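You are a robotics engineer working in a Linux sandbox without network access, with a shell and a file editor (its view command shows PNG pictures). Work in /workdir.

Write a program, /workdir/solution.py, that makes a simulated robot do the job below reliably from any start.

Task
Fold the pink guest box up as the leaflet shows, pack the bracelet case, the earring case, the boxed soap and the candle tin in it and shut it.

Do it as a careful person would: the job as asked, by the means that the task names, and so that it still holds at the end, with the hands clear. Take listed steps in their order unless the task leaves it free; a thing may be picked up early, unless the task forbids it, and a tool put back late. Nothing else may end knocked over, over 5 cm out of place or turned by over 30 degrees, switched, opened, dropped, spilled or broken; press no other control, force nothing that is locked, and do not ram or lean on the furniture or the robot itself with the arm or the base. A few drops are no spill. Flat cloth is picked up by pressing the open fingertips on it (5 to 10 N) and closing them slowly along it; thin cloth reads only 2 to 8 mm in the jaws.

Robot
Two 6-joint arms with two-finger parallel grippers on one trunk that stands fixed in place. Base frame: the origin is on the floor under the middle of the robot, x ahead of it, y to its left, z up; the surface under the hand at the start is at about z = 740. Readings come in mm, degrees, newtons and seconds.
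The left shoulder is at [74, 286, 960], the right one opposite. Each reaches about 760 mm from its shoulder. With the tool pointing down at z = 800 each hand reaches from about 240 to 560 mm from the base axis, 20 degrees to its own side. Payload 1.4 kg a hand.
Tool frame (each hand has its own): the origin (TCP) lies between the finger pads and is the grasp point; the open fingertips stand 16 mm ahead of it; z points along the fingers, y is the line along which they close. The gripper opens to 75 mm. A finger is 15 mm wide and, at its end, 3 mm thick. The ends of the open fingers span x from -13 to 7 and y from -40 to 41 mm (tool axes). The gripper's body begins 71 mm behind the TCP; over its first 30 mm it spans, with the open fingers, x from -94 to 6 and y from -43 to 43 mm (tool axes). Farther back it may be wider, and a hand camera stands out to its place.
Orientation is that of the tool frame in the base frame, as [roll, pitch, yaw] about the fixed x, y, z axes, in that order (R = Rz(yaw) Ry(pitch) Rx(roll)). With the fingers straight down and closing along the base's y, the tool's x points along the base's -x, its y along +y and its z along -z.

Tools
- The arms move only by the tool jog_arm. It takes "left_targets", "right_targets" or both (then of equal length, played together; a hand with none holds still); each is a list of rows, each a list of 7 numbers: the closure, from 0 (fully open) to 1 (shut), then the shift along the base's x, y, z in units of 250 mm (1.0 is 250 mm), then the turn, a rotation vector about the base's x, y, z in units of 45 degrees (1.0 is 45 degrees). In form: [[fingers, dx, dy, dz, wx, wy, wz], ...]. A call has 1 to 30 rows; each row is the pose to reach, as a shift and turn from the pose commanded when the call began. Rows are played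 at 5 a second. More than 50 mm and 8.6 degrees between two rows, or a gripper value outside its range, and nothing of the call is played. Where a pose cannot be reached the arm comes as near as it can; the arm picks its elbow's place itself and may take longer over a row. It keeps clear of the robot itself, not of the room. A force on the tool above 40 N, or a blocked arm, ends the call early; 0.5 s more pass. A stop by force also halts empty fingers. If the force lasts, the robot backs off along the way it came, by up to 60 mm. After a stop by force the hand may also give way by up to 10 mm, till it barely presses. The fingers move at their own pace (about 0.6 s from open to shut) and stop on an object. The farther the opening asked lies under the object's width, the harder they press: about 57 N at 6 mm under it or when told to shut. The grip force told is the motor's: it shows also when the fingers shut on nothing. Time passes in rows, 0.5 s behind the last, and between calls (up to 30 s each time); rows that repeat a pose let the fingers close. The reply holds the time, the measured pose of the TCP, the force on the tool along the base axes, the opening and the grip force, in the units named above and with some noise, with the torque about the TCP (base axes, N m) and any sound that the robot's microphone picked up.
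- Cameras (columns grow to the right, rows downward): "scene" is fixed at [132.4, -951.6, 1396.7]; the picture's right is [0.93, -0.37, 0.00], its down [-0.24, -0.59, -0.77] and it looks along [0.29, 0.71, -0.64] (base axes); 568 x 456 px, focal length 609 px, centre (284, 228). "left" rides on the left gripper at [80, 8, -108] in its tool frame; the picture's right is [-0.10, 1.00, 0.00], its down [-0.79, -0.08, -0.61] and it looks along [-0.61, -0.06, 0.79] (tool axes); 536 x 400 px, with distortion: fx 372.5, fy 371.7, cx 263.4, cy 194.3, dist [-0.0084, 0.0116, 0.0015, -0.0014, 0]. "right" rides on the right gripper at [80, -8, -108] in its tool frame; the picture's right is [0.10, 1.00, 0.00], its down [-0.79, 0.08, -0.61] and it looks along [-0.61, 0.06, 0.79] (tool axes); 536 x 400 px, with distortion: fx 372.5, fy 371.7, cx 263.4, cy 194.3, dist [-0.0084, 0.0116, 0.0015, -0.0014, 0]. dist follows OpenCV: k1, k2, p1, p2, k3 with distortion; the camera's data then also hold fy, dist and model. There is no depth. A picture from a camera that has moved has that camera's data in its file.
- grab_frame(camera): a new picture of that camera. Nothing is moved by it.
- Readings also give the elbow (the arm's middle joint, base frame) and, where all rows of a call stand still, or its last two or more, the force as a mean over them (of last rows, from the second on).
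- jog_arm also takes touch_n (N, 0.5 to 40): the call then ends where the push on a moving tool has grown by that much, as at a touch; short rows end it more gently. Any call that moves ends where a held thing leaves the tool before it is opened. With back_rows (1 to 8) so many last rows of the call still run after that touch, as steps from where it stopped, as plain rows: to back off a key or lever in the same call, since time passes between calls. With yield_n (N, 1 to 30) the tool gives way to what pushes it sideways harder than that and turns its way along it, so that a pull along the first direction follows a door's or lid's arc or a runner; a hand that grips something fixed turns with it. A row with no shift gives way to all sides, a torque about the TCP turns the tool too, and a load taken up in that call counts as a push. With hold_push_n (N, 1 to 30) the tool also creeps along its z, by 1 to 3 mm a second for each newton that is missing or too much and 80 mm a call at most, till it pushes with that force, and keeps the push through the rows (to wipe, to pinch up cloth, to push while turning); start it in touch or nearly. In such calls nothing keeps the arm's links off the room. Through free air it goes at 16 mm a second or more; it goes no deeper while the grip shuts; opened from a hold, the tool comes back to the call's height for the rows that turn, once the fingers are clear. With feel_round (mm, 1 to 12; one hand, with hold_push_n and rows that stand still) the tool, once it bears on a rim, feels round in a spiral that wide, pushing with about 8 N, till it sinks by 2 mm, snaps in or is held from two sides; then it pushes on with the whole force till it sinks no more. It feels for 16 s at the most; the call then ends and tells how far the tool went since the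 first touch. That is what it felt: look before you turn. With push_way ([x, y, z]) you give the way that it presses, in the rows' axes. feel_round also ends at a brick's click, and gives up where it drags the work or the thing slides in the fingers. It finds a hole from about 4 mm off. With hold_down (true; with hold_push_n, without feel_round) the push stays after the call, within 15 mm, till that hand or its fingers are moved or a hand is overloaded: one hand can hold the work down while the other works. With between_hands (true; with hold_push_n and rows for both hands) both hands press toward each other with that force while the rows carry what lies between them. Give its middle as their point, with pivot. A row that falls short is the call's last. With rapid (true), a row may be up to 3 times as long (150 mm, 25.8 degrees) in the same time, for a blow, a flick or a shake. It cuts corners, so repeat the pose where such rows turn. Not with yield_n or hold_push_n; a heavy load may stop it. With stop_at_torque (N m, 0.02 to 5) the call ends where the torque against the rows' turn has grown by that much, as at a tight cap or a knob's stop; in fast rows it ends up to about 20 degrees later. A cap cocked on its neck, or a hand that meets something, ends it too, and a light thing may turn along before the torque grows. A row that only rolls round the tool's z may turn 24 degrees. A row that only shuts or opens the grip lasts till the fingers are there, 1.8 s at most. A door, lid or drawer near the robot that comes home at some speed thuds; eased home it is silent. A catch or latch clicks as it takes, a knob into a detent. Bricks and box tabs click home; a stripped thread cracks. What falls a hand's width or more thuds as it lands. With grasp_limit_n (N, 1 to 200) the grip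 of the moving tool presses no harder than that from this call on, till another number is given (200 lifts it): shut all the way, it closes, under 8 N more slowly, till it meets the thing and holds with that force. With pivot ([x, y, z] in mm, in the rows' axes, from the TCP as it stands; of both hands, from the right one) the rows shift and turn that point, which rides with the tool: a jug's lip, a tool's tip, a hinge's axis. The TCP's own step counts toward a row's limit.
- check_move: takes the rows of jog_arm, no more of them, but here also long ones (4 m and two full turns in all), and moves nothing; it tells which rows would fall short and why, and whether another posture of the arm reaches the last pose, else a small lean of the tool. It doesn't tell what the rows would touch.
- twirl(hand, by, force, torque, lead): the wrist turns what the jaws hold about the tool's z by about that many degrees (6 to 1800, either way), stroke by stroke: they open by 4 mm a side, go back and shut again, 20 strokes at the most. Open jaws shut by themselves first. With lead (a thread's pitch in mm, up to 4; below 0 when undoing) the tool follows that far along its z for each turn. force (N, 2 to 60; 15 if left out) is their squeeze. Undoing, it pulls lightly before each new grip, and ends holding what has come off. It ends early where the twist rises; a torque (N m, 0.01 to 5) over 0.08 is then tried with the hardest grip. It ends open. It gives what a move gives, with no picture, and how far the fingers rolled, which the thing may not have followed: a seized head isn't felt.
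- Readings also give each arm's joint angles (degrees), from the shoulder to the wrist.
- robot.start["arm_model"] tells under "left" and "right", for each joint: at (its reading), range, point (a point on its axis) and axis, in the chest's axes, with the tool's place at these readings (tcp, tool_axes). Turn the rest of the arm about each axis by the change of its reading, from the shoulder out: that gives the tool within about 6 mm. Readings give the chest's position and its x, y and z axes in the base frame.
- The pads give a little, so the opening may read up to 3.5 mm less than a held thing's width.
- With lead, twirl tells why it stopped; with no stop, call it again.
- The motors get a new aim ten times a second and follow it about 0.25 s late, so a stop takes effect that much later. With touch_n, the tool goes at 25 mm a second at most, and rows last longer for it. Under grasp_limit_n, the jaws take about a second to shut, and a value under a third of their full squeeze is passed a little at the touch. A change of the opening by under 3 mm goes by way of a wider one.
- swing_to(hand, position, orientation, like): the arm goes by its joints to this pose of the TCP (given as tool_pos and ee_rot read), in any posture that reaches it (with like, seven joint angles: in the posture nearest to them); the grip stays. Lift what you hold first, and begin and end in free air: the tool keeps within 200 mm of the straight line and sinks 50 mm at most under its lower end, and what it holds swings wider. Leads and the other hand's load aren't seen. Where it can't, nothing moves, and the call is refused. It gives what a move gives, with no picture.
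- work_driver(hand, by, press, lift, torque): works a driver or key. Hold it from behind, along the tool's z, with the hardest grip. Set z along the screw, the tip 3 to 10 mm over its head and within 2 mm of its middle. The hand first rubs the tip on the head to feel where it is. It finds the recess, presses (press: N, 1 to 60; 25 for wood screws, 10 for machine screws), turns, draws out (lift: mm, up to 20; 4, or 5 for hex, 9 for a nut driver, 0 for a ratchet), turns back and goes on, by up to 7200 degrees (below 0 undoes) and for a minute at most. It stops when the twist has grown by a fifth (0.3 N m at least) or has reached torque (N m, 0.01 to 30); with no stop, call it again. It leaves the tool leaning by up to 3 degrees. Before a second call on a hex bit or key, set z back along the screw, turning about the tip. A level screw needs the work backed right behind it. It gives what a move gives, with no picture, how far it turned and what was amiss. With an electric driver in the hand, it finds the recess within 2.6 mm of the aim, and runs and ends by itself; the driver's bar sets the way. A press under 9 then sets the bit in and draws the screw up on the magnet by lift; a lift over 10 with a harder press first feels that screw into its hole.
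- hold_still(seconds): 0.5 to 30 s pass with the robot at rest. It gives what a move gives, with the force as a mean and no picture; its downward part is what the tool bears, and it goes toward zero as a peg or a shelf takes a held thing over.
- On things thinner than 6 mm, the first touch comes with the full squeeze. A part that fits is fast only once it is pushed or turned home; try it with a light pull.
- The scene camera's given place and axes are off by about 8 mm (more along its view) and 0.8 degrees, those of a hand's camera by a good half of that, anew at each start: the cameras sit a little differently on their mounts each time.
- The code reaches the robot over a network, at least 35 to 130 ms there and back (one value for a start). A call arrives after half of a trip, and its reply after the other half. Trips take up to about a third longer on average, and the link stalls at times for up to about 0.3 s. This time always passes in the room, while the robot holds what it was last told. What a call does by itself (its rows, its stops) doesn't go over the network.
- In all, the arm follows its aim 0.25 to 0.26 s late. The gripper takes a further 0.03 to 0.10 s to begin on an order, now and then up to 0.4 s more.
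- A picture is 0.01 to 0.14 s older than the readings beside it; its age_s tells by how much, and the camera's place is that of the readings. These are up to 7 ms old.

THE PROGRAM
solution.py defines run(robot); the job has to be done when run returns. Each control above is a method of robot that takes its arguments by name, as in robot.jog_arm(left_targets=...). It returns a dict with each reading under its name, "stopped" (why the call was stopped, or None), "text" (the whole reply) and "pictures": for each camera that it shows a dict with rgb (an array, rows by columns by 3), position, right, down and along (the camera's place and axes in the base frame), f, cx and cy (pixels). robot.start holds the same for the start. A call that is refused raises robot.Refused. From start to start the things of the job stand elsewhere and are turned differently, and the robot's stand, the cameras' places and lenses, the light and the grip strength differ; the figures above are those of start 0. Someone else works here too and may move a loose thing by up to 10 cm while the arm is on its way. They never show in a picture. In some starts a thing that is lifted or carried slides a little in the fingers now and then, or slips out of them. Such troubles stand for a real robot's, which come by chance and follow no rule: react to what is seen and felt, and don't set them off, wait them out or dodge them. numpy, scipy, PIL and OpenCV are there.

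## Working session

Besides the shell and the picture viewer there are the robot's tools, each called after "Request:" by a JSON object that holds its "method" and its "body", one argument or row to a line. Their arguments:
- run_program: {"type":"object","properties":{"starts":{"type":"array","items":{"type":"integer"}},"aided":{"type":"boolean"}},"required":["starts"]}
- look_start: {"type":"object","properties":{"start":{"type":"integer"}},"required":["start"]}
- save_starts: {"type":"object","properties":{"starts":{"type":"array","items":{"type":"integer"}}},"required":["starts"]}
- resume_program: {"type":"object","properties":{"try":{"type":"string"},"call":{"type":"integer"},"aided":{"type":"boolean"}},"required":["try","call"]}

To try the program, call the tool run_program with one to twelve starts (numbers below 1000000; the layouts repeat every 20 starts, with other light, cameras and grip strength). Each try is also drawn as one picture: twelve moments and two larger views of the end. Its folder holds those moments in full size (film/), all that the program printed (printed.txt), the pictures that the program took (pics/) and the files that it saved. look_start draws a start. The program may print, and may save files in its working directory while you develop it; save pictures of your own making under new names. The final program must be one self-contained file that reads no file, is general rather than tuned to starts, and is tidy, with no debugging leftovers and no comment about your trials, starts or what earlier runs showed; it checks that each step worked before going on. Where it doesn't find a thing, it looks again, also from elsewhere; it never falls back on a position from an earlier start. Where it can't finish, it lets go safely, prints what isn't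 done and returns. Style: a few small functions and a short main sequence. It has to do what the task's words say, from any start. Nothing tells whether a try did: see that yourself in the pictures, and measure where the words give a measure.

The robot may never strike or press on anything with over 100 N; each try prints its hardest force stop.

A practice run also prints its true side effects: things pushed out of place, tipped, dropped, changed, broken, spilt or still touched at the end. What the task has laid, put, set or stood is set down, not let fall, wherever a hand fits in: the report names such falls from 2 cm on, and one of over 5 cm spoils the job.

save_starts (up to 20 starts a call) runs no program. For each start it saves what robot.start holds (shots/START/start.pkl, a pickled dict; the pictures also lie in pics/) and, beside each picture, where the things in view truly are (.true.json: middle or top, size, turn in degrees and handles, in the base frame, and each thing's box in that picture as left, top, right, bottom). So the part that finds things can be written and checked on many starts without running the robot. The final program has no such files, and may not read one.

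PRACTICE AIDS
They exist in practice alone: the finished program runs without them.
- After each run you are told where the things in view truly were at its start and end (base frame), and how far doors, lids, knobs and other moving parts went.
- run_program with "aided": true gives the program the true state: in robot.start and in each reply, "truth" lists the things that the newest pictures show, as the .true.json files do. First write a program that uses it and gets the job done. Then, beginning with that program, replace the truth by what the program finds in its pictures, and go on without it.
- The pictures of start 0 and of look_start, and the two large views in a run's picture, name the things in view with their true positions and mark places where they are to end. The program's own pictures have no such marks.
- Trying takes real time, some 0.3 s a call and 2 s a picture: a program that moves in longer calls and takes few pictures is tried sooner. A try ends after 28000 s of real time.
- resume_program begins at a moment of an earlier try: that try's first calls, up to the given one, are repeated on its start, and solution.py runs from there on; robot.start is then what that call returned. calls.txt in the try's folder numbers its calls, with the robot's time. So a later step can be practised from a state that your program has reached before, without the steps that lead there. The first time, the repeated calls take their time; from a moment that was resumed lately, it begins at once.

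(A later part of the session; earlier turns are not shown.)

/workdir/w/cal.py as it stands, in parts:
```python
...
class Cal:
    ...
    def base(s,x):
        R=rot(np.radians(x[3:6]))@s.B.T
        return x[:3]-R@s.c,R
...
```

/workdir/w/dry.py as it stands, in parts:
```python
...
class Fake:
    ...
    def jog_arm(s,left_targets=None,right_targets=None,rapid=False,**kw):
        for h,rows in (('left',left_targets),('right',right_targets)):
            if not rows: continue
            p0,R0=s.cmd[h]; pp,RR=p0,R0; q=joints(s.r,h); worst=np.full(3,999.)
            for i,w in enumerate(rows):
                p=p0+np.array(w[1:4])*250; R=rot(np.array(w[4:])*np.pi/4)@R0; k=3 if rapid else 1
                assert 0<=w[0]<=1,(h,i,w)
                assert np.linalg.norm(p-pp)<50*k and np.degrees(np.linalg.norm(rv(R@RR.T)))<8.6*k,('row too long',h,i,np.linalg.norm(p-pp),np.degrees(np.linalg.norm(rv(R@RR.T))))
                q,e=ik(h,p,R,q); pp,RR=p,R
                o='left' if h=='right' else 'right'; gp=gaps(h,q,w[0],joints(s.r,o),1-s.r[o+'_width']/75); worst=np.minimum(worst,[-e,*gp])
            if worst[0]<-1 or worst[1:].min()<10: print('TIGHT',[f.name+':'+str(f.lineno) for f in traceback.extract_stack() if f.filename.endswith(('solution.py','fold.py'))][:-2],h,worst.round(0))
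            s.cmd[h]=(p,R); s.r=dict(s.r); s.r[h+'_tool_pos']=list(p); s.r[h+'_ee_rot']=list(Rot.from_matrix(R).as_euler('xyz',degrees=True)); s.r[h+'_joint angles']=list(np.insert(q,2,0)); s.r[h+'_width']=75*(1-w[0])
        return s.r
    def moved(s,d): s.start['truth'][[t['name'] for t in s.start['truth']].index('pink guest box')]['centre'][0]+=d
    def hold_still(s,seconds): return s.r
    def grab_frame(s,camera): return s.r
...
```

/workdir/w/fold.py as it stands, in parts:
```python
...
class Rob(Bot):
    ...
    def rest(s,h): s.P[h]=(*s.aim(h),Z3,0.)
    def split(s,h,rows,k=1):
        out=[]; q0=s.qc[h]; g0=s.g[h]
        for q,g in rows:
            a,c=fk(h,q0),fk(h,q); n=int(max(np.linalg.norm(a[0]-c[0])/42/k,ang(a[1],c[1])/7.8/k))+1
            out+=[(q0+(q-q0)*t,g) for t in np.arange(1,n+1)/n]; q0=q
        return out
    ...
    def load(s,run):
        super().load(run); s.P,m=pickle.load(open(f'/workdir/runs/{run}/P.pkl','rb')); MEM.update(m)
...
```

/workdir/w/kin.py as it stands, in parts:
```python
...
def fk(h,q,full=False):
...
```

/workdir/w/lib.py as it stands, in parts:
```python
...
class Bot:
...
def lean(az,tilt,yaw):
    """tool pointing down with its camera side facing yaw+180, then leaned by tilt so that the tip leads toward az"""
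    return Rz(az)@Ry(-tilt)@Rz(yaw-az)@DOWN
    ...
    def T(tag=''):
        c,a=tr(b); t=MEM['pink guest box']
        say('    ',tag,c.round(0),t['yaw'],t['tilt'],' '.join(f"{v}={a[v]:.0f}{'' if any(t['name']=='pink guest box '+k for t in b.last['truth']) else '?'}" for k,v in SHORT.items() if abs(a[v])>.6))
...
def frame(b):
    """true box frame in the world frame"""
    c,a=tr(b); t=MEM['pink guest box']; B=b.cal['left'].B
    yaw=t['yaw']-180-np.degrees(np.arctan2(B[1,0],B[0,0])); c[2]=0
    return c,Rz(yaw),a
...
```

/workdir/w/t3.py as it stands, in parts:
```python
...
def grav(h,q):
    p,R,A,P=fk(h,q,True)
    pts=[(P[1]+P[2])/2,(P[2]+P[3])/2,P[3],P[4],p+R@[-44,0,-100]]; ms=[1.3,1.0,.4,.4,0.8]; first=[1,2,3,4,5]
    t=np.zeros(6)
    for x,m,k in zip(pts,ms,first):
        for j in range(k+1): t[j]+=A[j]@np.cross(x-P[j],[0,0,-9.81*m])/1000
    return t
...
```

```bash
mkdir -p /workdir/p; cd /workdir; cat > p/a_geom.py <<'E'
"""Folds the pink guest box, packs it and shuts it.

Places are in mm, angles in degrees.  The world frame is that of the flat blank as first
seen: origin on top of the middle of its floor, y toward the front wall, x away from the robot.
"""
from collections import namedtuple
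from itertools import product

import cv2
import numpy as np
from scipy import ndimage
from scipy.spatial.transform import Rotation

X, Y, Z = np.eye(3)
NONE = np.zeros(3)


class Failed(Exception):
    """A step could not be done."""


# ---------------------------------------------------------------- geometry

def vec(*values):
    return np.array(values, float)


def norm(v):
    return float(np.linalg.norm(v))


def sin(a):
    return np.sin(np.radians(a))


def cos(a):
    return np.cos(np.radians(a))


def atan2(y, x):
    return np.degrees(np.arctan2(y, x))


def turn(v):
    """Rotation matrix of a rotation vector in degrees."""
    return cv2.Rodrigues(np.radians(np.asarray(v, float)))[0]


def turn_of(R):
    return np.degrees(Rotation.from_matrix(R).as_rotvec())


def down(yaw=0., tilt=0., toward=0.):
    """Tool pointing down, its camera on the side opposite to yaw, its tip leading by tilt toward an azimuth."""
    return turn(vec(sin(toward), -cos(toward), 0) * tilt) @ turn(Z * yaw) @ np.diag([-1., 1, -1])


# ---------------------------------------------------------------- the blank

def mirrored(half):
    return half + [(-x, y) for x, y in half[::-1]]


def flat_panels():
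    """name: (parent, point on its crease, direction away from the parent, outline) in the flat blank."""
    panels = {
        'floor': (None, (0, 0), (0, 1), mirrored([(86.5, -91.6), (86.5, 91.6)])),
        'front': ('floor', (0, 91.6), (0, 1), mirrored([(86.5, 91.6), (86.5, 144.6)])),
        'ridge': ('front', (0, 144.6), (0, 1), mirrored([(84, 144.6), (84, 151.3)])),
        'inner': ('ridge', (0, 151.3), (0, 1), mirrored([(84, 151.3), (81, 202.4), (63, 202.4), (61, 205.4),
                                                         (31, 205.4), (29, 202.4)])),
        'back': ('floor', (0, -91.6), (0, -1), mirrored([(86.5, -144.8), (86.5, -91.6)])),
        'lid': ('back', (0, -144.8), (0, -1), mirrored([(82.2, -318), (82.2, -144.8)])),
        'flap': ('lid', (0, -318), (0, -1), mirrored([(66, -364.2), (78, -318)]))}
    wing = [(82.2, -149.5), (82.2, -312.5), (127.8, -294.4), (127.8, -198), (115.5, -176.4), (99.8, -157.4)]
    ear = [(89.5, 88), (138, 88), (138, 128), (128, 148.2), (89.5, 148.2)]
    for where, s in (('far', 1), ('near', -1)):
        side = where + ' side'
        panels[side] = ('floor', (s * 86.5, 0), (s, 0),
                        [(s * 86.5, -88), (s * 139.9, -88), (s * 139.9, 88), (s * 86.5, 88)][::s])
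        panels[where + ' wing'] = ('lid', (s * 82.2, -245), (s, 0), [(s * x, y) for x, y in wing][::s])
        for end, e in (('front', 1), ('back', -1)):
            panels[f'{where} {end} ear'] = (side, (s * 114, e * 88), (0, e), [(s * x, e * y) for x, y in ear][::s * e])
    return {name: (parent, vec(*at, 0), vec(*out, 0), np.array([(*p, 0.) for p in outline]))
            for name, (parent, at, out, outline) in panels.items()}


PANELS = flat_panels()
CARD = 3.


class Box:
    """Where the blank lies and how far each crease is bent."""

    def __init__(self):
        self.at = np.zeros(3)
        self.yaw = 0.
        self.bend = dict.fromkeys(PANELS, 0.)

    def way(self, *v):
        return turn(Z * self.yaw) @ vec(*v)

    def place(self, *p):
        return self.at + self.way(*p)

    def frames(self, **bends):
        """name: (R, t) that carry each panel from the flat blank to the world."""
        bend, frames = {**self.bend, **bends}, {None: (turn(Z * self.yaw), self.at)}
        for name, (parent, at, out, _) in PANELS.items():
            R, t = frames[parent]
            fold, hinge = turn(vec(out[1], -out[0], 0) * bend[name]), at - Z * CARD / 2
            frames[name] = R @ fold, t + R @ (hinge - fold @ hinge)
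        return frames

    def rims(self, skip=()):
        """Points along the edges of the panels."""
        frames, points = self.frames(), []
        for name, (_, _, _, outline) in PANELS.items():
            if name not in skip:
                R, t = frames[name]
                for a, b in zip(outline, np.roll(outline, -1, 0)):
                    points.append(np.linspace(a, b, int(norm(b - a) / 10) + 2) @ R.T + t)
        return np.vstack(points)


E
cat > p/b_arm.py <<'E'
# ---------------------------------------------------------------- the arms

LOWEST, HIGHEST = vec(-148, -88, 2, -88, 2, -118), vec(173, 118, 175, 88, 178, 118)
STIFFNESS = vec(1.35, 1.35, 1.35, .2, .2, .2)  # N m per degree
LASH = vec(.155, .03, .03, .07, .04, .04)  # how far a joint trails its reading
TIP = vec(0, 0, 15.5)
OPEN = 75.
# Balls that cover an arm: link, centre, radius, and 1 for a pair on the fingers, 2 for a fixed pair.
BALLS = [(6, 5, 4, 13, 1, 1), (6, -5, 17, -13, 1, 1), (6, 2, 21, -45, 6, 1), (6, -24, 14, -34, 1, 1),
         (6, -69, 15, -47, 4, 1), (6, -23, 21, -67, 3, 1), (6, 1, 32, -76, 4, 2), (6, -83, 35, -83, 5, 2),
         (6, -40, 37, -86, 5, 2), (6, -42, 0, -135, 24, 0), (6, -45, 0, -152, 30, 0), (6, 90, 0, -118, 8, 0),
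         (6, 35, 0, -111, 8, 0), (4, -60, 0, 0, 35, 0), (4, 0, 0, -5, 32, 0), (3, 8, 0, 8, 43, 0),
         (2, 0, 0, 0, 45, 0)] + [(2, -60, 0, z, 34, 0) for z in (50, 100, 150, 200)]
BALLS = np.array([(link, x, y * s, z, r, s * (pair == 1)) for link, x, y, z, r, pair in BALLS
                  for s in ((1, -1) if pair else (1,))], float)
RADII = BALLS[:, 4]

# What a hand is to do: the place midway between its fingertips, its orientation and opening, the force
# that it exerts and where along the closing line, and in how many rows it gets there (0: by the distance).
Aim = namedtuple('Aim', 'p R width force lever rows', defaults=(OPEN, NONE, 0., 0))


class Arm:
    """Kinematics of one arm, with the errors of its readings as calibrated."""

    def __init__(self, name):
        self.name, self.sign = name, 1. if name == 'right' else -1.
        s = self.sign
        self.axes = np.array([Z * s, Y, Y, Y, X * s, Z * s])
        self.pivots = np.array([[60, 0, 960], [80, 0, 960], [80, 0, 1224], [20, 0, 1469], [20, 0, 1543],
                                [20, 0, 1578], [64, 0, 1709.3]]) - Y * 300 * s
        self.base = np.eye(3), np.zeros(3)
        self.errors = np.zeros(24)  # base shift and turn, joint offsets, camera shift and turn, sag
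        self.travel = np.zeros(6)
        self.q = self.aim = None

    def links(self, q):
        """Orientation and origin of each link, the tool last, in the base frame."""
        R, t, Rs, ts = np.eye(3), NONE, [], []
        for axis, pivot, angle in zip(self.axes, self.pivots, q - vec(0, 0, 0, 0, 90, 0)):
            ts.append(R @ pivot + t)
            R = R @ turn(axis * angle)
            t = ts[-1] - R @ pivot
            Rs.append(R)
        return np.array(Rs + [R]), np.array(ts + [R @ self.pivots[6] + t])

    def pose(self, q):
        Rs, ts = self.links(q)
        return ts[6], Rs[6]

    def angles(self, p, R):
        """Joint angles for a pose of the TCP in the base frame, and the reach that is left."""
        x, y, z = p - R @ vec(44, 0, 166.3) - self.pivots[0]
        M = turn(-Z * atan2(y, x)) @ R
        pitch = atan2(M[0, 2], M[2, 2]) % 360
        r, z = np.hypot(x, y) - 20 - 74 * sin(pitch), z - 74 * cos(pitch)
        elbow = np.degrees(np.arccos(np.clip((r * r + z * z - 264 ** 2 - 252.24 ** 2) / (2 * 264 * 252.24), -1, 1)))
        shoulder = atan2(r, z) - atan2(252.24 * sin(elbow), 264 + 252.24 * cos(elbow))
        q = vec(self.sign * atan2(y, x), shoulder, elbow + 13.76, pitch - shoulder - elbow - 13.76,
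                90 - self.sign * np.degrees(np.arcsin(np.clip(M[1, 2], -1, 1))), self.sign * atan2(M[1, 0], M[1, 1]))
        return q, 512 - np.hypot(r, z)

    def torques(self, q, loads):
        """Joint torques of forces, given as (last joint that bears it, place, force)."""
        Rs, ts = self.links(q)
        axes, torques = np.einsum('kij,kj->ki', Rs[:6], self.axes), np.zeros(6)
        for last, place, force in loads(Rs, ts):
            torques[:last + 1] += (np.cross(force, axes) * (place - ts[:6])).sum(1)[:last + 1] / 1000
        return torques

    def weight(self, q):
        return self.torques(q, lambda Rs, ts: [
            (1, (ts[1] + ts[2]) / 2, -12.75 * Z), (2, (ts[2] + ts[3]) / 2, -9.81 * Z), (3, ts[3], -3.92 * Z),
            (4, ts[4], -3.92 * Z), (5, ts[6] + Rs[6] @ vec(-44, 0, -100), -7.85 * Z)])

    def to_world(self, errors=None):
        e = self.errors if errors is None else errors
        R = turn(e[3:6]) @ self.base[0].T
        return R, e[:3] - R @ self.base[1]

    def tool(self, q, travel=0., errors=None, weight=None):
        """Where the tool truly is in the world at these readings."""
        e = self.errors if errors is None else errors
        p, R = self.pose(q + e[6:12] + e[18:] * (self.weight(q) if weight is None else weight) - LASH * travel)
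        B, t = self.to_world(e)
        return B @ p + t, B @ R

    def solve(self, aim):
        """True joint angles at an aim, those to command for it, and the room left to the arm's limits."""
        B, t = self.to_world()
        true, reach = self.angles(B.T @ (aim.p - aim.R @ TIP - t), B.T @ aim.R)
        q = true - self.errors[6:12]
        q = q - self.errors[18:] * self.weight(q)
        if aim.force.any():
            point = TIP + Y * aim.lever
            q = q + self.torques(true, lambda Rs, ts: [(5, ts[6] + Rs[6] @ point, B.T @ aim.force)]) / STIFFNESS
        return true, q, min(3 * reach, 3 * min((q - LOWEST).min(), (HIGHEST - q).min(), q[2] - 22))

    def balls(self, q, width):
        Rs, ts = self.links(q)
        link = BALLS[:, 0].astype(int)
        return np.einsum('kij,kj->ki', Rs[link], BALLS[:, 1:4] + BALLS[:, 5:] * Y * width / 2) + ts[link]

    def survey(self, aims, things=None):
        """The room that the arm has by itself through these aims, and its balls as it lies and as commanded."""
        room, balls = 99., []
        B, t = self.to_world()
        for aim in aims:
            true, q, slack = self.solve(aim)
            if slack < 0:
                return slack - 100, None
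            pair = np.array([self.balls(true, aim.width), self.balls(q, aim.width)])
            torso = np.hypot(np.maximum(pair[..., 0] - 155, 0), np.maximum(abs(pair[..., 2] - 823) - 39, 0))
            x, _, z = (pair[0] @ B.T + t).T
            leaflet = (245 - x) * cos(20) + z * sin(20)
            room = min(room, slack + 5, (torso - RADII).min() - 12, (leaflet - RADII).min() - 8,
                       (z - RADII)[BALLS[:, 5] == 0].min() - 8)
            if things is not None:
                room = min(room, hand_gap(aim, things) + 5)
            balls.append(pair)
        return room, np.array(balls)


def hand_gap(aim, points):
    """Least distance from the fingers, the gripper's body and the camera to some points."""
    x, y, z = ((points - aim.p) @ aim.R + TIP).T
    up, out = 15.5 - z, abs(y) - aim.width / 2
    finger = np.max([-up, x - 7, (-x - 6 - .93 * up) * .73, -out, out - np.maximum(2 + .16 * up, .37 * up - 1.2),
                     up - 87], 0)
    body = np.max([z + 71, -z - 230, x - 6, -94 - x, abs(y) - 45], 0)
    camera = np.max([z + 88, -z - 145, x - 105, -x, abs(y) - 32], 0)
    return min(finger.min(), body.min(), camera.min())


def arm_gap(a, b):
    """Least distance between two arms, each given by its balls at several aims."""
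    gaps = np.linalg.norm(a[:, None, :, :, None] - b[None, :, :, None], axis=-1) - RADII[:, None] - RADII
    return gaps.min() - 14


def between(a, b, t):
    return Aim(a.p + (b.p - a.p) * t, turn(turn_of(b.R @ a.R.T) * t) @ a.R, a.width + (b.width - a.width) * t,
               a.force + (b.force - a.force) * t, a.lever + (b.lever - a.lever) * t)


def raised(aim, height):
    return aim._replace(p=vec(*aim.p[:2], max(aim.p[2], height)), force=NONE, rows=0)


class Robot:
    """Moves the two arms by aims in the world frame."""

    def __init__(self, link):
        self.link, self.reading = link, link.start
        self.left, self.right = Arm('left'), Arm('right')
        self.box = Box()
        self.items = {}
        self.clear = 90.  # height at which the fingertips pass over everything
        for arm in (self.left, self.right):
            self.settle(arm)

    def other(self, arm):
        return self.left if arm is self.right else self.right

    def width(self, arm):
        return self.reading[arm.name + '_width']

    def joints(self, arm):
        R = Rotation.from_euler('xyz', self.reading[arm.name + '_ee_rot'], degrees=True).as_matrix()
        return arm.angles(vec(*self.reading[arm.name + '_tool_pos']), R)[0]

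    def now(self, arm):
        p, R = arm.tool(self.joints(arm), arm.travel)
        return Aim(p + R @ TIP, R, min(OPEN, self.width(arm)))

    def settle(self, arm):
        """Takes the measured pose as the commanded one."""
        arm.q, arm.aim = self.joints(arm), self.now(arm)

    def play(self, arm, rows, **options):
        """Plays rows of (joint angles, opening), cut to the length that the robot takes."""
        steps, q, longest = [], arm.q, 2.8 if options.get('rapid') else 1
        for goal, width in rows:
            (p0, R0), (p1, R1) = arm.pose(q), arm.pose(goal)
            n = int(max(norm(p1 - p0) / 42, norm(turn_of(R1 @ R0.T)) / 7.6) / longest) + 1
            steps += [(q + (goal - q) * k / n, width) for k in range(1, n + 1)]
            q = goal
        for first in range(0, len(steps), 30):
            (p0, R0), targets = arm.pose(arm.q), []
            for q, width in steps[first:first + 30]:
                p, R = arm.pose(q)
                targets.append([float(np.clip(1 - width / OPEN, 0, 1)), *((p - p0) / 250).tolist(),
                                *(turn_of(R @ R0.T) / 45).tolist()])
                arm.travel, arm.q = np.clip(arm.travel + (q - arm.q) / .4, -1, 1), q
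            self.reading = self.link.jog_arm(**{arm.name + '_targets': targets}, **options)
            if self.reading['stopped'] or 'out of reach' in self.reading['text']:
                self.settle(arm)
                raise Failed(f'the {arm.name} arm was held up')

    def trace(self, arm, start, aims, pace=14):
        """Rows along straight lines through the aims."""
        rows = []
        for aim in aims:
            n = aim.rows or int(max(norm(aim.p - start.p) / pace, norm(turn_of(aim.R @ start.R.T)) / 7.5,
                                    norm(aim.force - start.force) / 6) + 1)
            for k in range(1, n + 1):
                step = between(start, aim, k / n)
                _, q, slack = arm.solve(step)
                if slack < -8:
                    raise Failed(f'the {arm.name} arm does not reach')
                rows.append((q, step.width))
            start = aim
        return rows

    def move(self, arm, *aims, pace=14, **options):
        rows = self.trace(arm, arm.aim, aims, pace)
        arm.aim = aims[-1]._replace(rows=0)
        self.play(arm, rows, **options)

    def shut(self, arm, force, *aims):
        """Shuts the jaws with a limited force, moving through the aims or else at rest."""
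        rows = self.trace(arm, arm.aim, aims or [arm.aim._replace(rows=3)])
        arm.aim = (aims[-1] if aims else arm.aim)._replace(width=0., rows=0)
        self.play(arm, [(q, 0.) for q, _ in rows], grasp_limit_n=force)

    def wait(self, seconds):
        self.reading = self.link.hold_still(seconds=seconds)

    def lying(self, arm):
        """The balls of an arm as it stands."""
        return np.array([[arm.balls(arm.solve(arm.aim)[0], arm.aim.width), arm.balls(arm.q, arm.aim.width)]])

    def fly(self, arm, aim, over=None):
        """Up, across by the joints and down to the aim; round the other arm if that is in the way."""
        over = self.clear if over is None else over
        start, end = self.highest(arm, arm.aim, over), self.highest(arm, aim, over)
        away, best = -Y * arm.sign, None
        for detour in (0, 60, 120):
            stops = [start] + [a._replace(p=a.p + away * detour) for a in (start, end) if detour] + [end]
            qs = [arm.solve(a)[1] for a in stops]
            way = [a + (b - a) * t for a, b in zip(qs, qs[1:]) for t in np.linspace(0, 1, 9)]
            room = arm_gap(np.array([[arm.balls(q, OPEN)] * 2 for q in way]), self.lying(self.other(arm)))
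            if best is None or room > best[0] + 3:
                best = room, qs
            if room > 0:
                break
        loose = [arm.aim._replace(force=NONE)] if arm.aim.force.any() else []
        rows = self.trace(arm, arm.aim, loose + [start], 28) if start.p[2] > arm.aim.p[2] + 1 or loose else []
        rows += [(q, aim.width) for q in best[1][1:]]
        if end.p[2] > aim.p[2] + 1:
            rows += self.trace(arm, end, [aim._replace(rows=0)], 22)
        arm.aim = aim._replace(rows=0)
        self.play(arm, rows)

    @staticmethod
    def highest(arm, aim, height):
        """The aim raised to a height, or as near to it as the arm reaches."""
        while arm.solve(raised(aim, height))[2] < 0 and height > aim.p[2]:
            height -= 8
        return raised(aim, height)

    def park(self, arm):
        self.fly(arm, Aim(self.box.at + vec(-40, -250 * arm.sign, max(130, self.clear)), down(), arm.aim.width))

    def things(self, skip=()):
        """Points that a hand has to keep off."""
        return np.vstack([self.box.rims(skip)] + [item.rim() for item in self.items.values()])

    def choose(self, arm, plans, things=None, holds=None):
        """The plan (a list of aims) that leaves most room; with holds, also the other hand's best aim."""
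        other, best = self.other(arm), (-np.inf, None, None)
        if holds is None:
            holds = [(99., self.lying(other), None)]
        else:
            holds = [(*other.survey([aim], self.things(FLAT_UNDER_HAND)), aim) for aim in holds]
        for rank, plan in enumerate(plans):
            room, balls = arm.survey(plan[::max(1, len(plan) // 5)] + plan[-1:], things)
            for place, (own, hold_balls, hold) in enumerate(holds):
                cost = .01 * (rank + place)
                if min(room, own, 18) - cost > best[0] and min(room, own) > -50:
                    score = min(room, own, arm_gap(balls, hold_balls), 18) - cost
                    if score > best[0]:
                        best = score, plan, hold
        note('room', arm.name, round(best[0], 2))
        if best[0] < -8:
            raise Failed(f'no room for the {arm.name} hand')
        return best[1:]


FLAT_UNDER_HAND = ('floor', 'front', 'ridge', 'inner', 'back', 'lid', 'flap')


E
cat > w/t13.py <<'E'
import sys; sys.path.insert(0,'w')
exec(open('p/a_geom.py').read()+open('p/b_arm.py').read())
import kin,cal,time
rng=np.random.default_rng(0)
for h in ('left','right'):
    a=Arm(h)
    for i in range(3):
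        q=vec(30,40,80,50,90,20)+rng.uniform(-30,30,6); p,R=a.pose(q); p2,R2=kin.fk(h,q)
        print(abs(p-p2).max(),abs(a.angles(p,R)[0]-q).max().round(4),(a.weight(q)-cal.grav(h,q)).round(3))
t=time.time()
for i in range(100): a.survey([Aim(p,R,force=-Z*10)])
print((time.time()-t)*10,'ms')
import lib; print(abs(down(30,20,70)-lib.lean(70,20,30)).max())
E
python3 w/t13.py
```

```text
0.0 0.0008 [ 0. -0. -0. -0. -0.  0.]
4.547473508864641e-13 0.0008 [ 0. -0. -0.  0. -0. -0.]
2.2737367544323206e-13 0.0008 [ 0. -0. -0. -0. -0.  0.]
2.2737367544323206e-13 0.0008 [ 0. -0. -0. -0. -0. -0.]
4.547473508864641e-13 0.0008 [ 0. -0. -0.  0. -0. -0.]
2.2737367544323206e-13 0.0008 [ 0. -0. -0. -0. -0. -0.]
1.451735496520996 ms
1.1102230246251565e-16
```

```bash
cd /workdir; python3 - <<'E'
s=open('p/b_arm.py').read()
i=s.index('    def choose(')
s=s[:i]+'''    def choose(self, plans, things=None, holds=None):
        """Of plans, given as (arm, aims), the one that leaves most room; with holds, also the other hand's aim."""
        best, others = (-np.inf, None, None, None), {}
        for rank, (arm, aims) in enumerate(plans):
            if best[0] > 18 - .01 * rank:
                break
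            other = self.other(arm)
            room, balls = arm.survey(aims[::max(1, len(aims) // 6)] + aims[-1:], things)
            if arm not in others and room > -50:
                near = self.things(UNDERFOOT)
                others[arm] = ([(*other.survey([aim], near), aim) for aim in holds(other)] if holds
                               else [(99., self.lying(other), None)])
            for place, (own, hold_balls, hold) in enumerate(others.get(arm, ())):
                cost = .01 * (rank + place)
                if min(room, own, 18) - cost > max(best[0], -50):
                    score = min(room, own, arm_gap(balls, hold_balls), 18) - cost
                    if score > best[0]:
                        best = score, arm, aims, hold
        note('room', best[1] and best[1].name, round(best[0], 2))
        if best[0] < -8:
            raise Failed('the hands have no room')
        return best[1:]


UNDERFOOT = ('floor', 'front', 'ridge', 'inner', 'back', 'lid', 'flap')


'''
open('p/b_arm.py','w').write(s)
E
cat > p/d_fold.py <<'E'
# ---------------------------------------------------------------- folding

KEEPS = .58  # share of its bend that a crease keeps


def crease(box, name, along):
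    """A point on a panel's crease, the level direction away from it, and the panel's length."""
    parent, at, out, outline = PANELS[name]
    R, t = box.frames()[parent]
    length = 51. if name == 'inner' else ((outline - at) @ out).max()
    return R @ (at + abs(np.cross(out, Z)) * along) + t, R @ out, length


def slope(box, name):
    return box.bend[name] + (box.bend['ridge'] + box.bend['front'] if name == 'inner' else 0)


def holds_at(box, spots):
    """Ways for a hand to press the blank down, on spots given as (x, y toward the hand's own side)."""
    def holds(arm):
        return [Aim(box.place(x, -y * arm.sign, 0), down(yaw * arm.sign, tilt, toward * arm.sign), 0., -20 * Z)
                for (x, y), tilt, toward, yaw in product(spots, (20, 32, 44), (90, 55), (0, 50, 90))]
    return holds


def press(robot, arm, hold):
    loose = hold._replace(force=NONE)
    robot.fly(arm, raised(hold, 12))
    robot.move(arm, loose._replace(rows=2), hold)


def flick_aims(box, name, along, face):
    """One fingertip presses inside the crease, the other squeezes the edge, and the hand tilts about the first."""
    at, out, length = crease(box, name, along)
    upright = down(atan2(out[1], out[0]) + face)
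    s, edge = -np.sign(upright[:, 1] @ out), length * cos(slope(box, name))
    inside = min(67 - edge, 20)

    def aim(z, tilt, width, force, rows):
        R = turn(np.cross(out, Z) * tilt) @ upright
        return Aim(at - out * inside + Z * z - R[:, 1] * s * width / 2, R, width, -force * Z,
                   s * (width / 2 - 6.5 * (tilt < 0)), rows)

    span = edge + inside
    return [aim(15, -2.5, OPEN, 0, 0), aim(0, -2.5, OPEN, 0, 3), aim(0, -2.5, OPEN, 18, 3), aim(0, -2.5, span, 18, 3),
            *[aim(0, tilt, span - tilt / 5, 18, 1) for tilt in (9, 21, 33)],
            aim(0, 23, span - 6, 18, 2), aim(0, 15, OPEN, 18, 3), aim(0, 5, OPEN, 0, 3)]


def lift_edge(robot, arms, name, alongs):
    """Bends a flat panel up until a finger can get at its edge."""
    box = robot.box
    for _ in range(7):
        plans = [(arm, flick_aims(box, name, -along * arm.sign, face * arm.sign))
                 for arm, along, face in product(arms, alongs, (90, -90))]
        arm, aims, _ = robot.choose(plans, robot.things(PANELS))
        robot.fly(arm, aims[0], 0 if norm(arm.aim.p - aims[0].p) < 35 and arm.aim.R[:, 1] @ aims[0].R[:, 1] > .8 else None)
        robot.move(arm, *aims[1:3])
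        robot.shut(arm, 13, aims[3])
        arm.aim = aims[3]
        robot.play(arm, [(q, 0.) for q, _ in robot.trace(arm, aims[3], aims[4:7])], rapid=True)
        tell(robot, 'top')
        robot.wait(1.5)
        caught, arm.aim = robot.width(arm) > 32, aims[6]._replace(width=robot.width(arm))
        tell(robot, 'held', arm)
        robot.move(arm, aims[7]._replace(width=min(OPEN, arm.aim.width + 4)), *aims[8:])
        box.bend[name] = 24. if caught else 7.
        see(robot, arm)
        if slope(box, name) > 16:
            return arm
    raise Failed(f'the {name} would not come up')


def push_aim(at, out, length, angle, R, finger, deep, force, width=OPEN):
    """A fingertip, `finger` mm from the hand's middle along `out`, pushes a panel that stands at an angle."""
    along, normal = out * cos(angle) + Z * sin(angle), Z * cos(angle) - out * sin(angle)
    on_face = np.clip((angle - 70) / 40, 0, 1)
    point = (length * along - deep * Z) * (1 - on_face) + ((length - 10) * along - CARD / 2 * normal) * on_face
    s = np.sign(R[:, 1] @ out)
    return Aim(at - Z * CARD / 2 + point - R[:, 1] * s * finger, R, width,
               force * normal - np.interp(angle, [0, 30, 70, 100], [7, 5, 2, 0]) * along, s * finger, 1)


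def sweep_aims(box, name, along, face, top):
    """The pad of the outer finger pushes a raised panel over, and eases it back."""
    at, out, length = crease(box, name, along)
    R, first = down(atan2(out[1], out[0]) + face), box.bend[name]

    def aim(angle, share=1.):
        pushing = push_aim(at, out, length, angle, R, OPEN / 2, 12, 1 + angle / 26)
        return pushing._replace(force=pushing.force * share)

    start = aim(first, 0)
    return ([start._replace(p=start.p + out * 8), start, aim(first)._replace(rows=3)]
            + [aim(a) for a in (*np.arange(first, 60, 5), *np.linspace(62, top, int(top / 7) - 8))]
            + [aim(top * (1 + share) / 2, share) for share in np.linspace(1, 0, 8)])


def fold_over(robot, arms, name, alongs, spots, top):
    """Folds a flat panel far over and holds it there, so that it springs back to upright."""
    box = robot.box
    arm = lift_edge(robot, arms, name, alongs)
    for _ in range(3):
        plans = [(arm, sweep_aims(box, name, -along * arm.sign, face * arm.sign, top))
                 for along, face in product(alongs, (90, -90))]
        arm, aims, hold = robot.choose(plans, robot.things(PANELS), holds_at(box, spots))
        robot.fly(arm, aims[0], 0 if norm(arm.aim.p - aims[0].p) < 40 and arm.aim.R[:, 1] @ aims[0].R[:, 1] > .8 else None)
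        press(robot, robot.other(arm), hold)
        robot.move(arm, *aims[1:-7])
        tell(robot, 'top', arm)
        robot.wait(4)
        tell(robot, 'held')
        robot.move(arm, *aims[-7:])
        box.bend[name] = top * KEEPS
        robot.park(robot.other(arm))
        see(robot, arm)
        if box.bend[name] > top * KEEPS - 9:
            return arm
    raise Failed(f'the {name} would not stay up')


def ear_aims(box, name, face, first, top=154):
    """The jaws pinch an ear from above, turn it far in and bring it back to square."""
    side, end = np.sign(PANELS[name][1][:2])

    def aim(angle, width=0.):
        spin = side * end * angle
        return Aim(box.place(side * 88, end * 88, 33) + turn(Z * spin) @ box.way(0, end * 36, 0),
                   down(box.yaw + face + spin), width, rows=1)

    now = box.bend[name]
    start = aim(now + first, 45.)._replace(p=aim(now).p + box.way(side * 4, 0, 0))
    return ([start] + [aim(a) for a in np.linspace(now + first, top, int((top - now - first) / 7.4) + 2)]
            + [aim(a) for a in np.linspace(top, 90, 10)[1:]])


def fold_ears(robot, arm, end, spots):
    box, other = robot.box, robot.other(arm)
    for name in (f'far {end} ear', f'near {end} ear'):
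        for _ in range(3):
            plans = [(arm, ear_aims(box, name, face, first)) for first, face in product(range(0, 60, 8), (90, -90))]
            try:
                _, aims, hold = robot.choose(plans, holds=None if other.aim.force.any() else holds_at(box, spots))
            except Failed:
                robot.park(other)
                _, aims, hold = robot.choose(plans, holds=holds_at(box, spots))
            if hold:
                robot.fly(arm, raised(aims[0], robot.clear))
                press(robot, other, hold)
            robot.fly(arm, aims[0])
            robot.shut(arm, 20, aims[1]._replace(rows=4))
            robot.move(arm, *aims[2:-9])
            tell(robot, 'top', arm)
            robot.wait(3.5)
            robot.move(arm, *aims[-9:], aims[-1]._replace(width=24.), aims[-1]._replace(width=24.))
            box.bend[name] = 88.
            see(robot, arm)
            if box.bend[name] > 78:
                break
        else:
            raise Failed(f'the {name} would not stay in')
    robot.park(arm)
    robot.park(other)


def carry_box(robot, arm, shift):
    """Pinches the far side and slides the blank."""
    box = robot.box
    plans = [(arm, [Aim(box.place(91, y, 28) + d, down(box.yaw + face), 36.) for d in (NONE, shift)])
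             for y, face in product((-55, -20, 20), (90, -90))]
    _, (start, end), _ = robot.choose(plans)
    robot.fly(arm, start)
    robot.shut(arm, 20)
    robot.move(arm, end._replace(width=0.), end._replace(width=0., rows=1), end._replace(rows=2), pace=8)
    box.at = box.at + shift
    see(robot, arm)


def roll_aims(box, x, face):
    """The leading fingertip rolls the front wall up and over; the jaws then squeeze its two layers together."""
    R, out, first = down(box.yaw + face), box.way(0, 1, 0), slope(box, 'inner')
    hinge, aims = box.place(x, 91.6, 0), []
    walls, rolls = (0, 6, 14, 24, 35, 50, 70, 90, 90, 90), (first, 36, 48, 58, 66, 76, 88, 100, 130, 180)
    for k in np.r_[np.arange(0, 6, .5), np.arange(6, 9.01, .25)]:
        wall, roll = np.interp(k, range(10), walls), max(first, np.interp(k, range(10), rolls))
        ridge = hinge + 53 * (out * cos(wall) + Z * sin(wall)) + 6.7 * (out * cos(wall + roll / 2) + Z * sin(wall + roll / 2))
        width = np.interp(k, [5, 7, 8, 9], [0, 66, 60, 9])
        aim = push_aim(ridge, out, 52, wall + roll, R, -width / 2 - np.interp(k, [0, 7, 8], [4, 2, 0]), 10,
                       np.interp(k, [0, 3, 7, 8, 8.5], [1, 2.5, 4, 4, 0]), width)
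        aims.append(aim._replace(force=aim.force * (.6 if k < 4 else 1)))
    start = aims[0]._replace(force=NONE)
    return [start._replace(p=start.p + out * 8), start, aims[0]._replace(rows=2)] + aims


def fold_front(robot):
    box, arm = robot.box, robot.left
    lift_edge(robot, [arm], 'inner', (-15, 10))
    plans = [(arm, roll_aims(box, x, face)) for x, face in product((-15, 10), (0, 180))]
    _, aims, hold = robot.choose(plans, robot.things(PANELS), holds_at(box, [(-15, 55), (-15, 40), (-15, 70)]))
    robot.fly(arm, aims[0])
    press(robot, robot.right, hold)
    for k in range(1, len(aims), 3):
        robot.move(arm, *aims[k:k + 3])
        tell(robot, k, arm)
    robot.shut(arm, 30)
    tell(robot, 'shut', arm)
    robot.move(arm, arm.aim._replace(width=30., rows=3))
    box.bend.update(front=90., ridge=90., inner=90.)
    see(robot, arm)


E
cat > w/dev.py <<'E'
"""development harness: the parts in p/, with truth in place of sight"""
import os,sys,pickle,glob
sys.path.insert(0,'/workdir/w')
for f in sorted(glob.glob('/workdir/p/*.py')): exec(compile(open(f).read(),f,'exec'))
np.set_printoptions(precision=1,suppress=True,linewidth=160)
LOG=open('log.txt','a') if 'runs' in os.getcwd() else sys.stdout
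def note(*a): print(*a,file=LOG,flush=True)
NAMES={'right side':'near side','left side':'far side','right front ear':'near front ear','left front ear':'far front ear','right back ear':'near back ear','left back ear':'far back ear','front wall':'front','wall top':'ridge','inner wall':'inner','back wall':'back','lid':'lid','right lid wing':'near wing','left lid wing':'far wing','lid flap':'flap'}
AB={'near side':'Sn','far side':'Sf','near front ear':'Efn','far front ear':'Eff','near back ear':'Ebn','far back ear':'Ebf','front':'F','ridge':'T','inner':'I','back':'B','lid':'L','near wing':'Wn','far wing':'Wf','flap':'P'}
MEM={}; CALLS=[0]; PICS=[]
class Spy:
    def __init__(s,r): s.r=r; s.start=r.start; s.Refused=r.Refused; s.fresh=set(); s.keep(r.start)
    def keep(s,o):
        if o.get('truth'): MEM.update({t['name']:t for t in o['truth']}); s.fresh={t['name'] for t in o['truth']}
        extra=[l for l in o.get('text','').split('\n') if l and not l.startswith(('t:','left_','right_','chest','left joints','right joints'))]
        if extra and o is not s.start and not o.get('pictures'): note('   !',CALLS[0],extra)
        return o
    def __getattr__(s,k):
        def f(**kw):
            CALLS[0]+=1; return s.keep(getattr(s.r,k)(**kw))
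        return f
def true_box(robot):
    B,c=robot.true_base; t=MEM['pink guest box']; at=B.T@(vec(*t['centre'])-c); yaw=(t['yaw']-atan2(B[1,0],B[0,0]))%360-180
    return at,yaw,t['tilt'],{v:MEM['pink guest box '+k]['now'] for k,v in NAMES.items() if 'pink guest box '+k in robot.link.fresh}
def tell(robot,tag='',arm=None):
    if DRY or 'pink guest box' not in MEM: return
    at,yaw,tilt,b=true_box(robot); s=''
    if arm: n=robot.now(arm); s=f"| {arm.name[0]} {n.p} off {n.p-arm.aim.p} rot {turn_of(n.R@arm.aim.R.T)} w {n.width:.0f}"
    note(CALLS[0],tag,at[:2].round(0),f'{yaw:.0f}',tilt,' '.join(f'{AB[k]}={v:.0f}' for k,v in b.items() if abs(v)>1.5),s)
DRY='/tmp' in os.getcwd()
def see_true(robot,arm=None):
    if DRY: return
    at,yaw,tilt,b=true_box(robot); robot.box.at=at*[1,1,0]; robot.box.yaw=yaw; robot.box.bend.update(b); tell(robot,'see')
see=see_true
def known(link,key):
    import cal
    C=pickle.load(open('/workdir/w/C.pkl','rb')); link=Spy(link)
    if 'left_tool_pos' not in link.start: link.start=link.hold_still(seconds=.5)
    r=Robot(link)
    for a in (r.left,r.right):
        c=C[key,a.name]; a.base=c.B,c.c; a.errors=c.x; r.settle(a)
    r.true_base=c.B,c.c; see(r); return r
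def snap(robot,cam='scene'):
    if not DRY: robot.link.grab_frame(camera=cam)
def keep(robot,tag='end'):
    pickle.dump((CALLS[0],dict(MEM),robot.box.__dict__,robot.clear,[{**a.__dict__,'aim':tuple(a.aim)} for a in (robot.left,robot.right)]),open(f'state_{tag}.pkl','wb')); note('KEPT',tag,CALLS[0])
def restore(robot,run,tag):
    n,m,b,robot.clear,arms=pickle.load(open(glob.glob(f'/workdir/runs/{run}_*/state_{tag}.pkl')[0],'rb')); CALLS[0]=n; robot.box.__dict__.update(b)
    for k,v in m.items(): MEM.setdefault(k,v)
    for a,d in zip((robot.left,robot.right),arms): a.__dict__.update(d); a.aim=Aim(*a.aim)
    see(robot)
E
sed -i "s/f.filename.endswith(('solution.py','fold.py'))\]\[:-2\]/f.filename.endswith(('solution.py','_fold.py','_pack.py','_see.py'))]/; s/worst\[1:\].min()<10/worst[1:].min()<3/" w/dry.py
cat > solution.py <<'E'
import sys; sys.path.insert(0,'/workdir/w')
from dev import *
def run(link):
    r=known(link,'003_start17'); L,R=r.left,r.right
    r.park(L)
    fold_over(r,[R],'far side',(66,75,50),[(0,82),(0,110)],142)
    carry_box(r,R,X*52)
    fold_over(r,[R],'near side',(66,75,50),[(0,82),(30,82),(0,110)],142); keep(r,'sides')
    fold_ears(r,R,'back',[(0,82),(0,110)])
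    fold_ears(r,L,'front',[(-15,55),(-15,120)]); keep(r,'ears'); snap(r)
    fold_front(r); keep(r,'front'); snap(r); snap(r,'left')
E
python3 w/dry.py 17; cat /tmp/runs/log.txt
```

```text
Traceback (most recent call last):
  File "/workdir/w/dry.py", line 31, in <module>
    runpy.run_path('/workdir/solution.py')['run'](Fake(int(sys.argv[1]))); print('dry ok')
    ~~~~~~~~~~~~~~~~~~~~~~~~~~~~~~~~~~~~~~~~~~~~~^^^^^^^^^^^^^^^^^^^^^^^^
  File "/workdir/solution.py", line 6, in run
    fold_over(r,[R],'far side',(66,75,50),[(0,82),(0,110)],142)
    ~~~~~~~~~^^^^^^^^^^^^^^^^^^^^^^^^^^^^^^^^^^^^^^^^^^^^^^^^^^
  File "/workdir/p/d_fold.py", line 102, in fold_over
    arm = lift_edge(robot, arms, name, alongs)
  File "/workdir/p/d_fold.py", line 56, in lift_edge
    arm, aims, _ = robot.choose(plans, robot.things(PANELS))
                                       ~~~~~~~~~~~~^^^^^^^^
  File "/workdir/p/b_arm.py", line 267, in things
    return np.vstack([self.box.rims(skip)] + [item.rim() for item in self.items.values()])
                      ~~~~~~~~~~~~~^^^^^^
  File "/workdir/p/a_geom.py", line 123, in rims
    return np.vstack(points)
           ~~~~~~~~~^^^^^^^^
ValueError: need at least one array to concatenate
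```

```bash
cd /workdir; sed -i 's/frames, points = self.frames(), \[\]/frames, points = self.frames(), [-1000 * Z]/' p/a_geom.py; python3 w/dry.py 17; cat /tmp/runs/log.txt
```

```text
room right 18.0
room right 18.0
room right 18.0
room right 18.0
room right 18.0
room right 18.0
room right 18.0Traceback (most recent call last):
  File "/workdir/w/dry.py", line 31, in <module>
    runpy.run_path('/workdir/solution.py')['run'](Fake(int(sys.argv[1]))); print('dry ok')
    ~~~~~~~~~~~~~~~~~~~~~~~~~~~~~~~~~~~~~~~~~~~~~^^^^^^^^^^^^^^^^^^^^^^^^
  File "/workdir/solution.py", line 6, in run
    fold_over(r,[R],'far side',(66,75,50),[(0,82),(0,110)],142)
    ~~~~~~~~~^^^^^^^^^^^^^^^^^^^^^^^^^^^^^^^^^^^^^^^^^^^^^^^^^^
  File "/workdir/p/d_fold.py", line 102, in fold_over
    arm = lift_edge(robot, arms, name, alongs)
  File "/workdir/p/d_fold.py", line 71, in lift_edge
    raise Failed(f'the {name} would not come up')
dev.Failed: the far side would not come up
```

```bash
cd /workdir; sed -i 's/1-s.r\[o+._width.\]\/75)/1-s.r[o+"_width"]\/75)/' w/dry.py; python3 - <<'E'
s=open('/workdir/w/dry.py').read()
s=s.replace("    def hold_still(s,seconds): return s.r","    def hold_still(s,seconds): return {**s.r,'left_width':45,'right_width':45}")
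open('/workdir/w/dry.py','w').write(s)
E
python3 w/dry.py 17; cat /tmp/runs/log.txt
```

```text
dry ok
room right 18.0
room right 18.0
room right 18.0
room right 17.99
room right 17.99
KEPT sides 30
room right 18.0
room right 17.99
room left 17.81
room left 17.96
KEPT ears 60
room left 18.0
room left 17.75
KEPT front 80
```

Request:
{"method": "run_program", "body": {
  "starts": [17],
  "aided": true
}}

```text
start 17: the program ran to its end; ended at 273 s after 113 calls; force stops 0; side effects: guest box is still touched; guest box front is still touched; guest box inner is still touched; picture: runs/028_start17/film.png
truly, at the start (base frame, mm): pink guest box middle [348.0, -28.0, 750.0], turned 180.0 degrees; bracelet case middle [478.0, 340.0, 760.0], turned 69.0 degrees; pink guest box inside top [348.0, -30.0, 752.0], turned 180.0 degrees; earring case middle [278.0, 437.0, 753.0], turned -94.0 degrees; boxed soap middle [210.0, 180.0, 760.0], turned 60.0 degrees; candle tin middle [366.0, -557.0, 753.0], turned 57.0 degrees; pink guest box inner wall middle [348.0, 149.0, 750.0], turned to 0.0 degrees (shut 90.0, open 0.0); pink guest box wall top middle [348.0, 120.0, 750.0], turned to -0.0 degrees (shut 90.0, open 0.0); pink guest box front wall middle [348.0, 90.0, 750.0], turned to -0.0 degrees (shut 90.0, open 0.0); pink guest box lid flap middle [348.0, -368.0, 750.0], turned to 0.0 degrees (shut 90.0, open 0.0); pink guest box right front ear middle [235.0, 89.0, 750.0], turned to -0.0 degrees (shut 90.0, open 0.0); pink guest box left front ear middle [461.0, 89.0, 750.0], turned to -0.0 degrees (shut 90.0, open 0.0); pink guest box right lid wing middle [245.0, -263.0, 750.0], turned to 0.0 degrees (shut 90.0, open 0.0); pink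 guest box lid middle [348.0, -260.0, 750.0], turned to 0.0 degrees (shut 90.0, open 0.0); pink guest box right side middle [235.0, -28.0, 750.0], turned to 0.0 degrees (shut 90.0, open 0.0); packing board middle [348.0, -50.0, 744.0], turned -90.0 degrees
truly, at the end (base frame, mm): pink guest box middle [395.0, -38.0, 750.0], turned 180.0 degrees; bracelet case middle [478.0, 340.0, 760.0], turned 69.0 degrees; pink guest box inside top [395.0, -40.0, 752.0], turned 180.0 degrees; earring case middle [278.0, 437.0, 753.0], turned -94.0 degrees; boxed soap middle [210.0, 180.0, 760.0], turned 60.0 degrees; candle tin middle [366.0, -557.0, 753.0], turned 57.0 degrees; pink guest box wall top middle [396.0, 49.0, 805.0], turned to 62.4 degrees (shut 90.0, open 0.0); pink guest box inner wall middle [396.0, 21.0, 801.0], turned to 39.1 degrees (shut 90.0, open 0.0); pink guest box front wall middle [396.0, 53.0, 777.0], turned to 91.4 degrees (shut 90.0, open 0.0); packing board middle [348.0, -50.0, 744.0], turned -90.0 degrees; pink guest box right back ear middle [339.0, -128.0, 776.0], turned to 86.9 degrees (shut 90.0, open 0.0); pink guest box right front ear middle [334.0, 34.0, 776.0], turned to 123.5 degrees (shut 90.0, open 0.0); pink guest box back wall middle [395.0, -156.0, 750.0], turned to 0.1 degrees (shut 90.0, open 0.0); pink guest box left back ear middle [452.0, -128.0, 776.0], turned to 86.7 degrees (shut 90.0, open 0.0); pink guest box right side middle [310.0, -38.0, 777.0], turned to 91.5 degrees (shut 90.0, open 0.0); pink guest box left side middle [481.0, -38.0, 777.0], turned to 91.5 degrees (shut 90.0, open 0.0)
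truly, parts that move: pink guest box inner wall turns from 90 (shut) to 0 (open) degrees: 0 at the start, 0 to 39.1 on the way, 39.1 at the end; pink guest box wall top turns from 90 (shut) to 0 (open) degrees: -0 at the start, -0 to 78.5 on the way, 62.4 at the end; pink guest box front wall turns from 90 (shut) to 0 (open) degrees: -0 at the start, -0.9 to 91.5 on the way, 91.4 at the end; pink guest box lid flap turns from 90 (shut) to 0 (open) degrees: 0 at the start, 0 to 0 on the way, 0 at the end; pink guest box right front ear turns from 90 (shut) to 0 (open) degrees: -0 at the start, -2.8 to 153.1 on the way, 123.5 at the end; pink guest box left front ear turns from 90 (shut) to 0 (open) degrees: -0 at the start, -3.8 to 151.7 on the way, 123.6 at the end; pink guest box right lid wing turns from 90 (shut) to 0 (open) degrees: 0 at the start, 0 to 0.1 on the way, 0.1 at the end; pink guest box lid turns from 90 (shut) to 0 (open) degrees: 0 at the start, -0.2 to 0.1 on the way, -0.1 at the end
```

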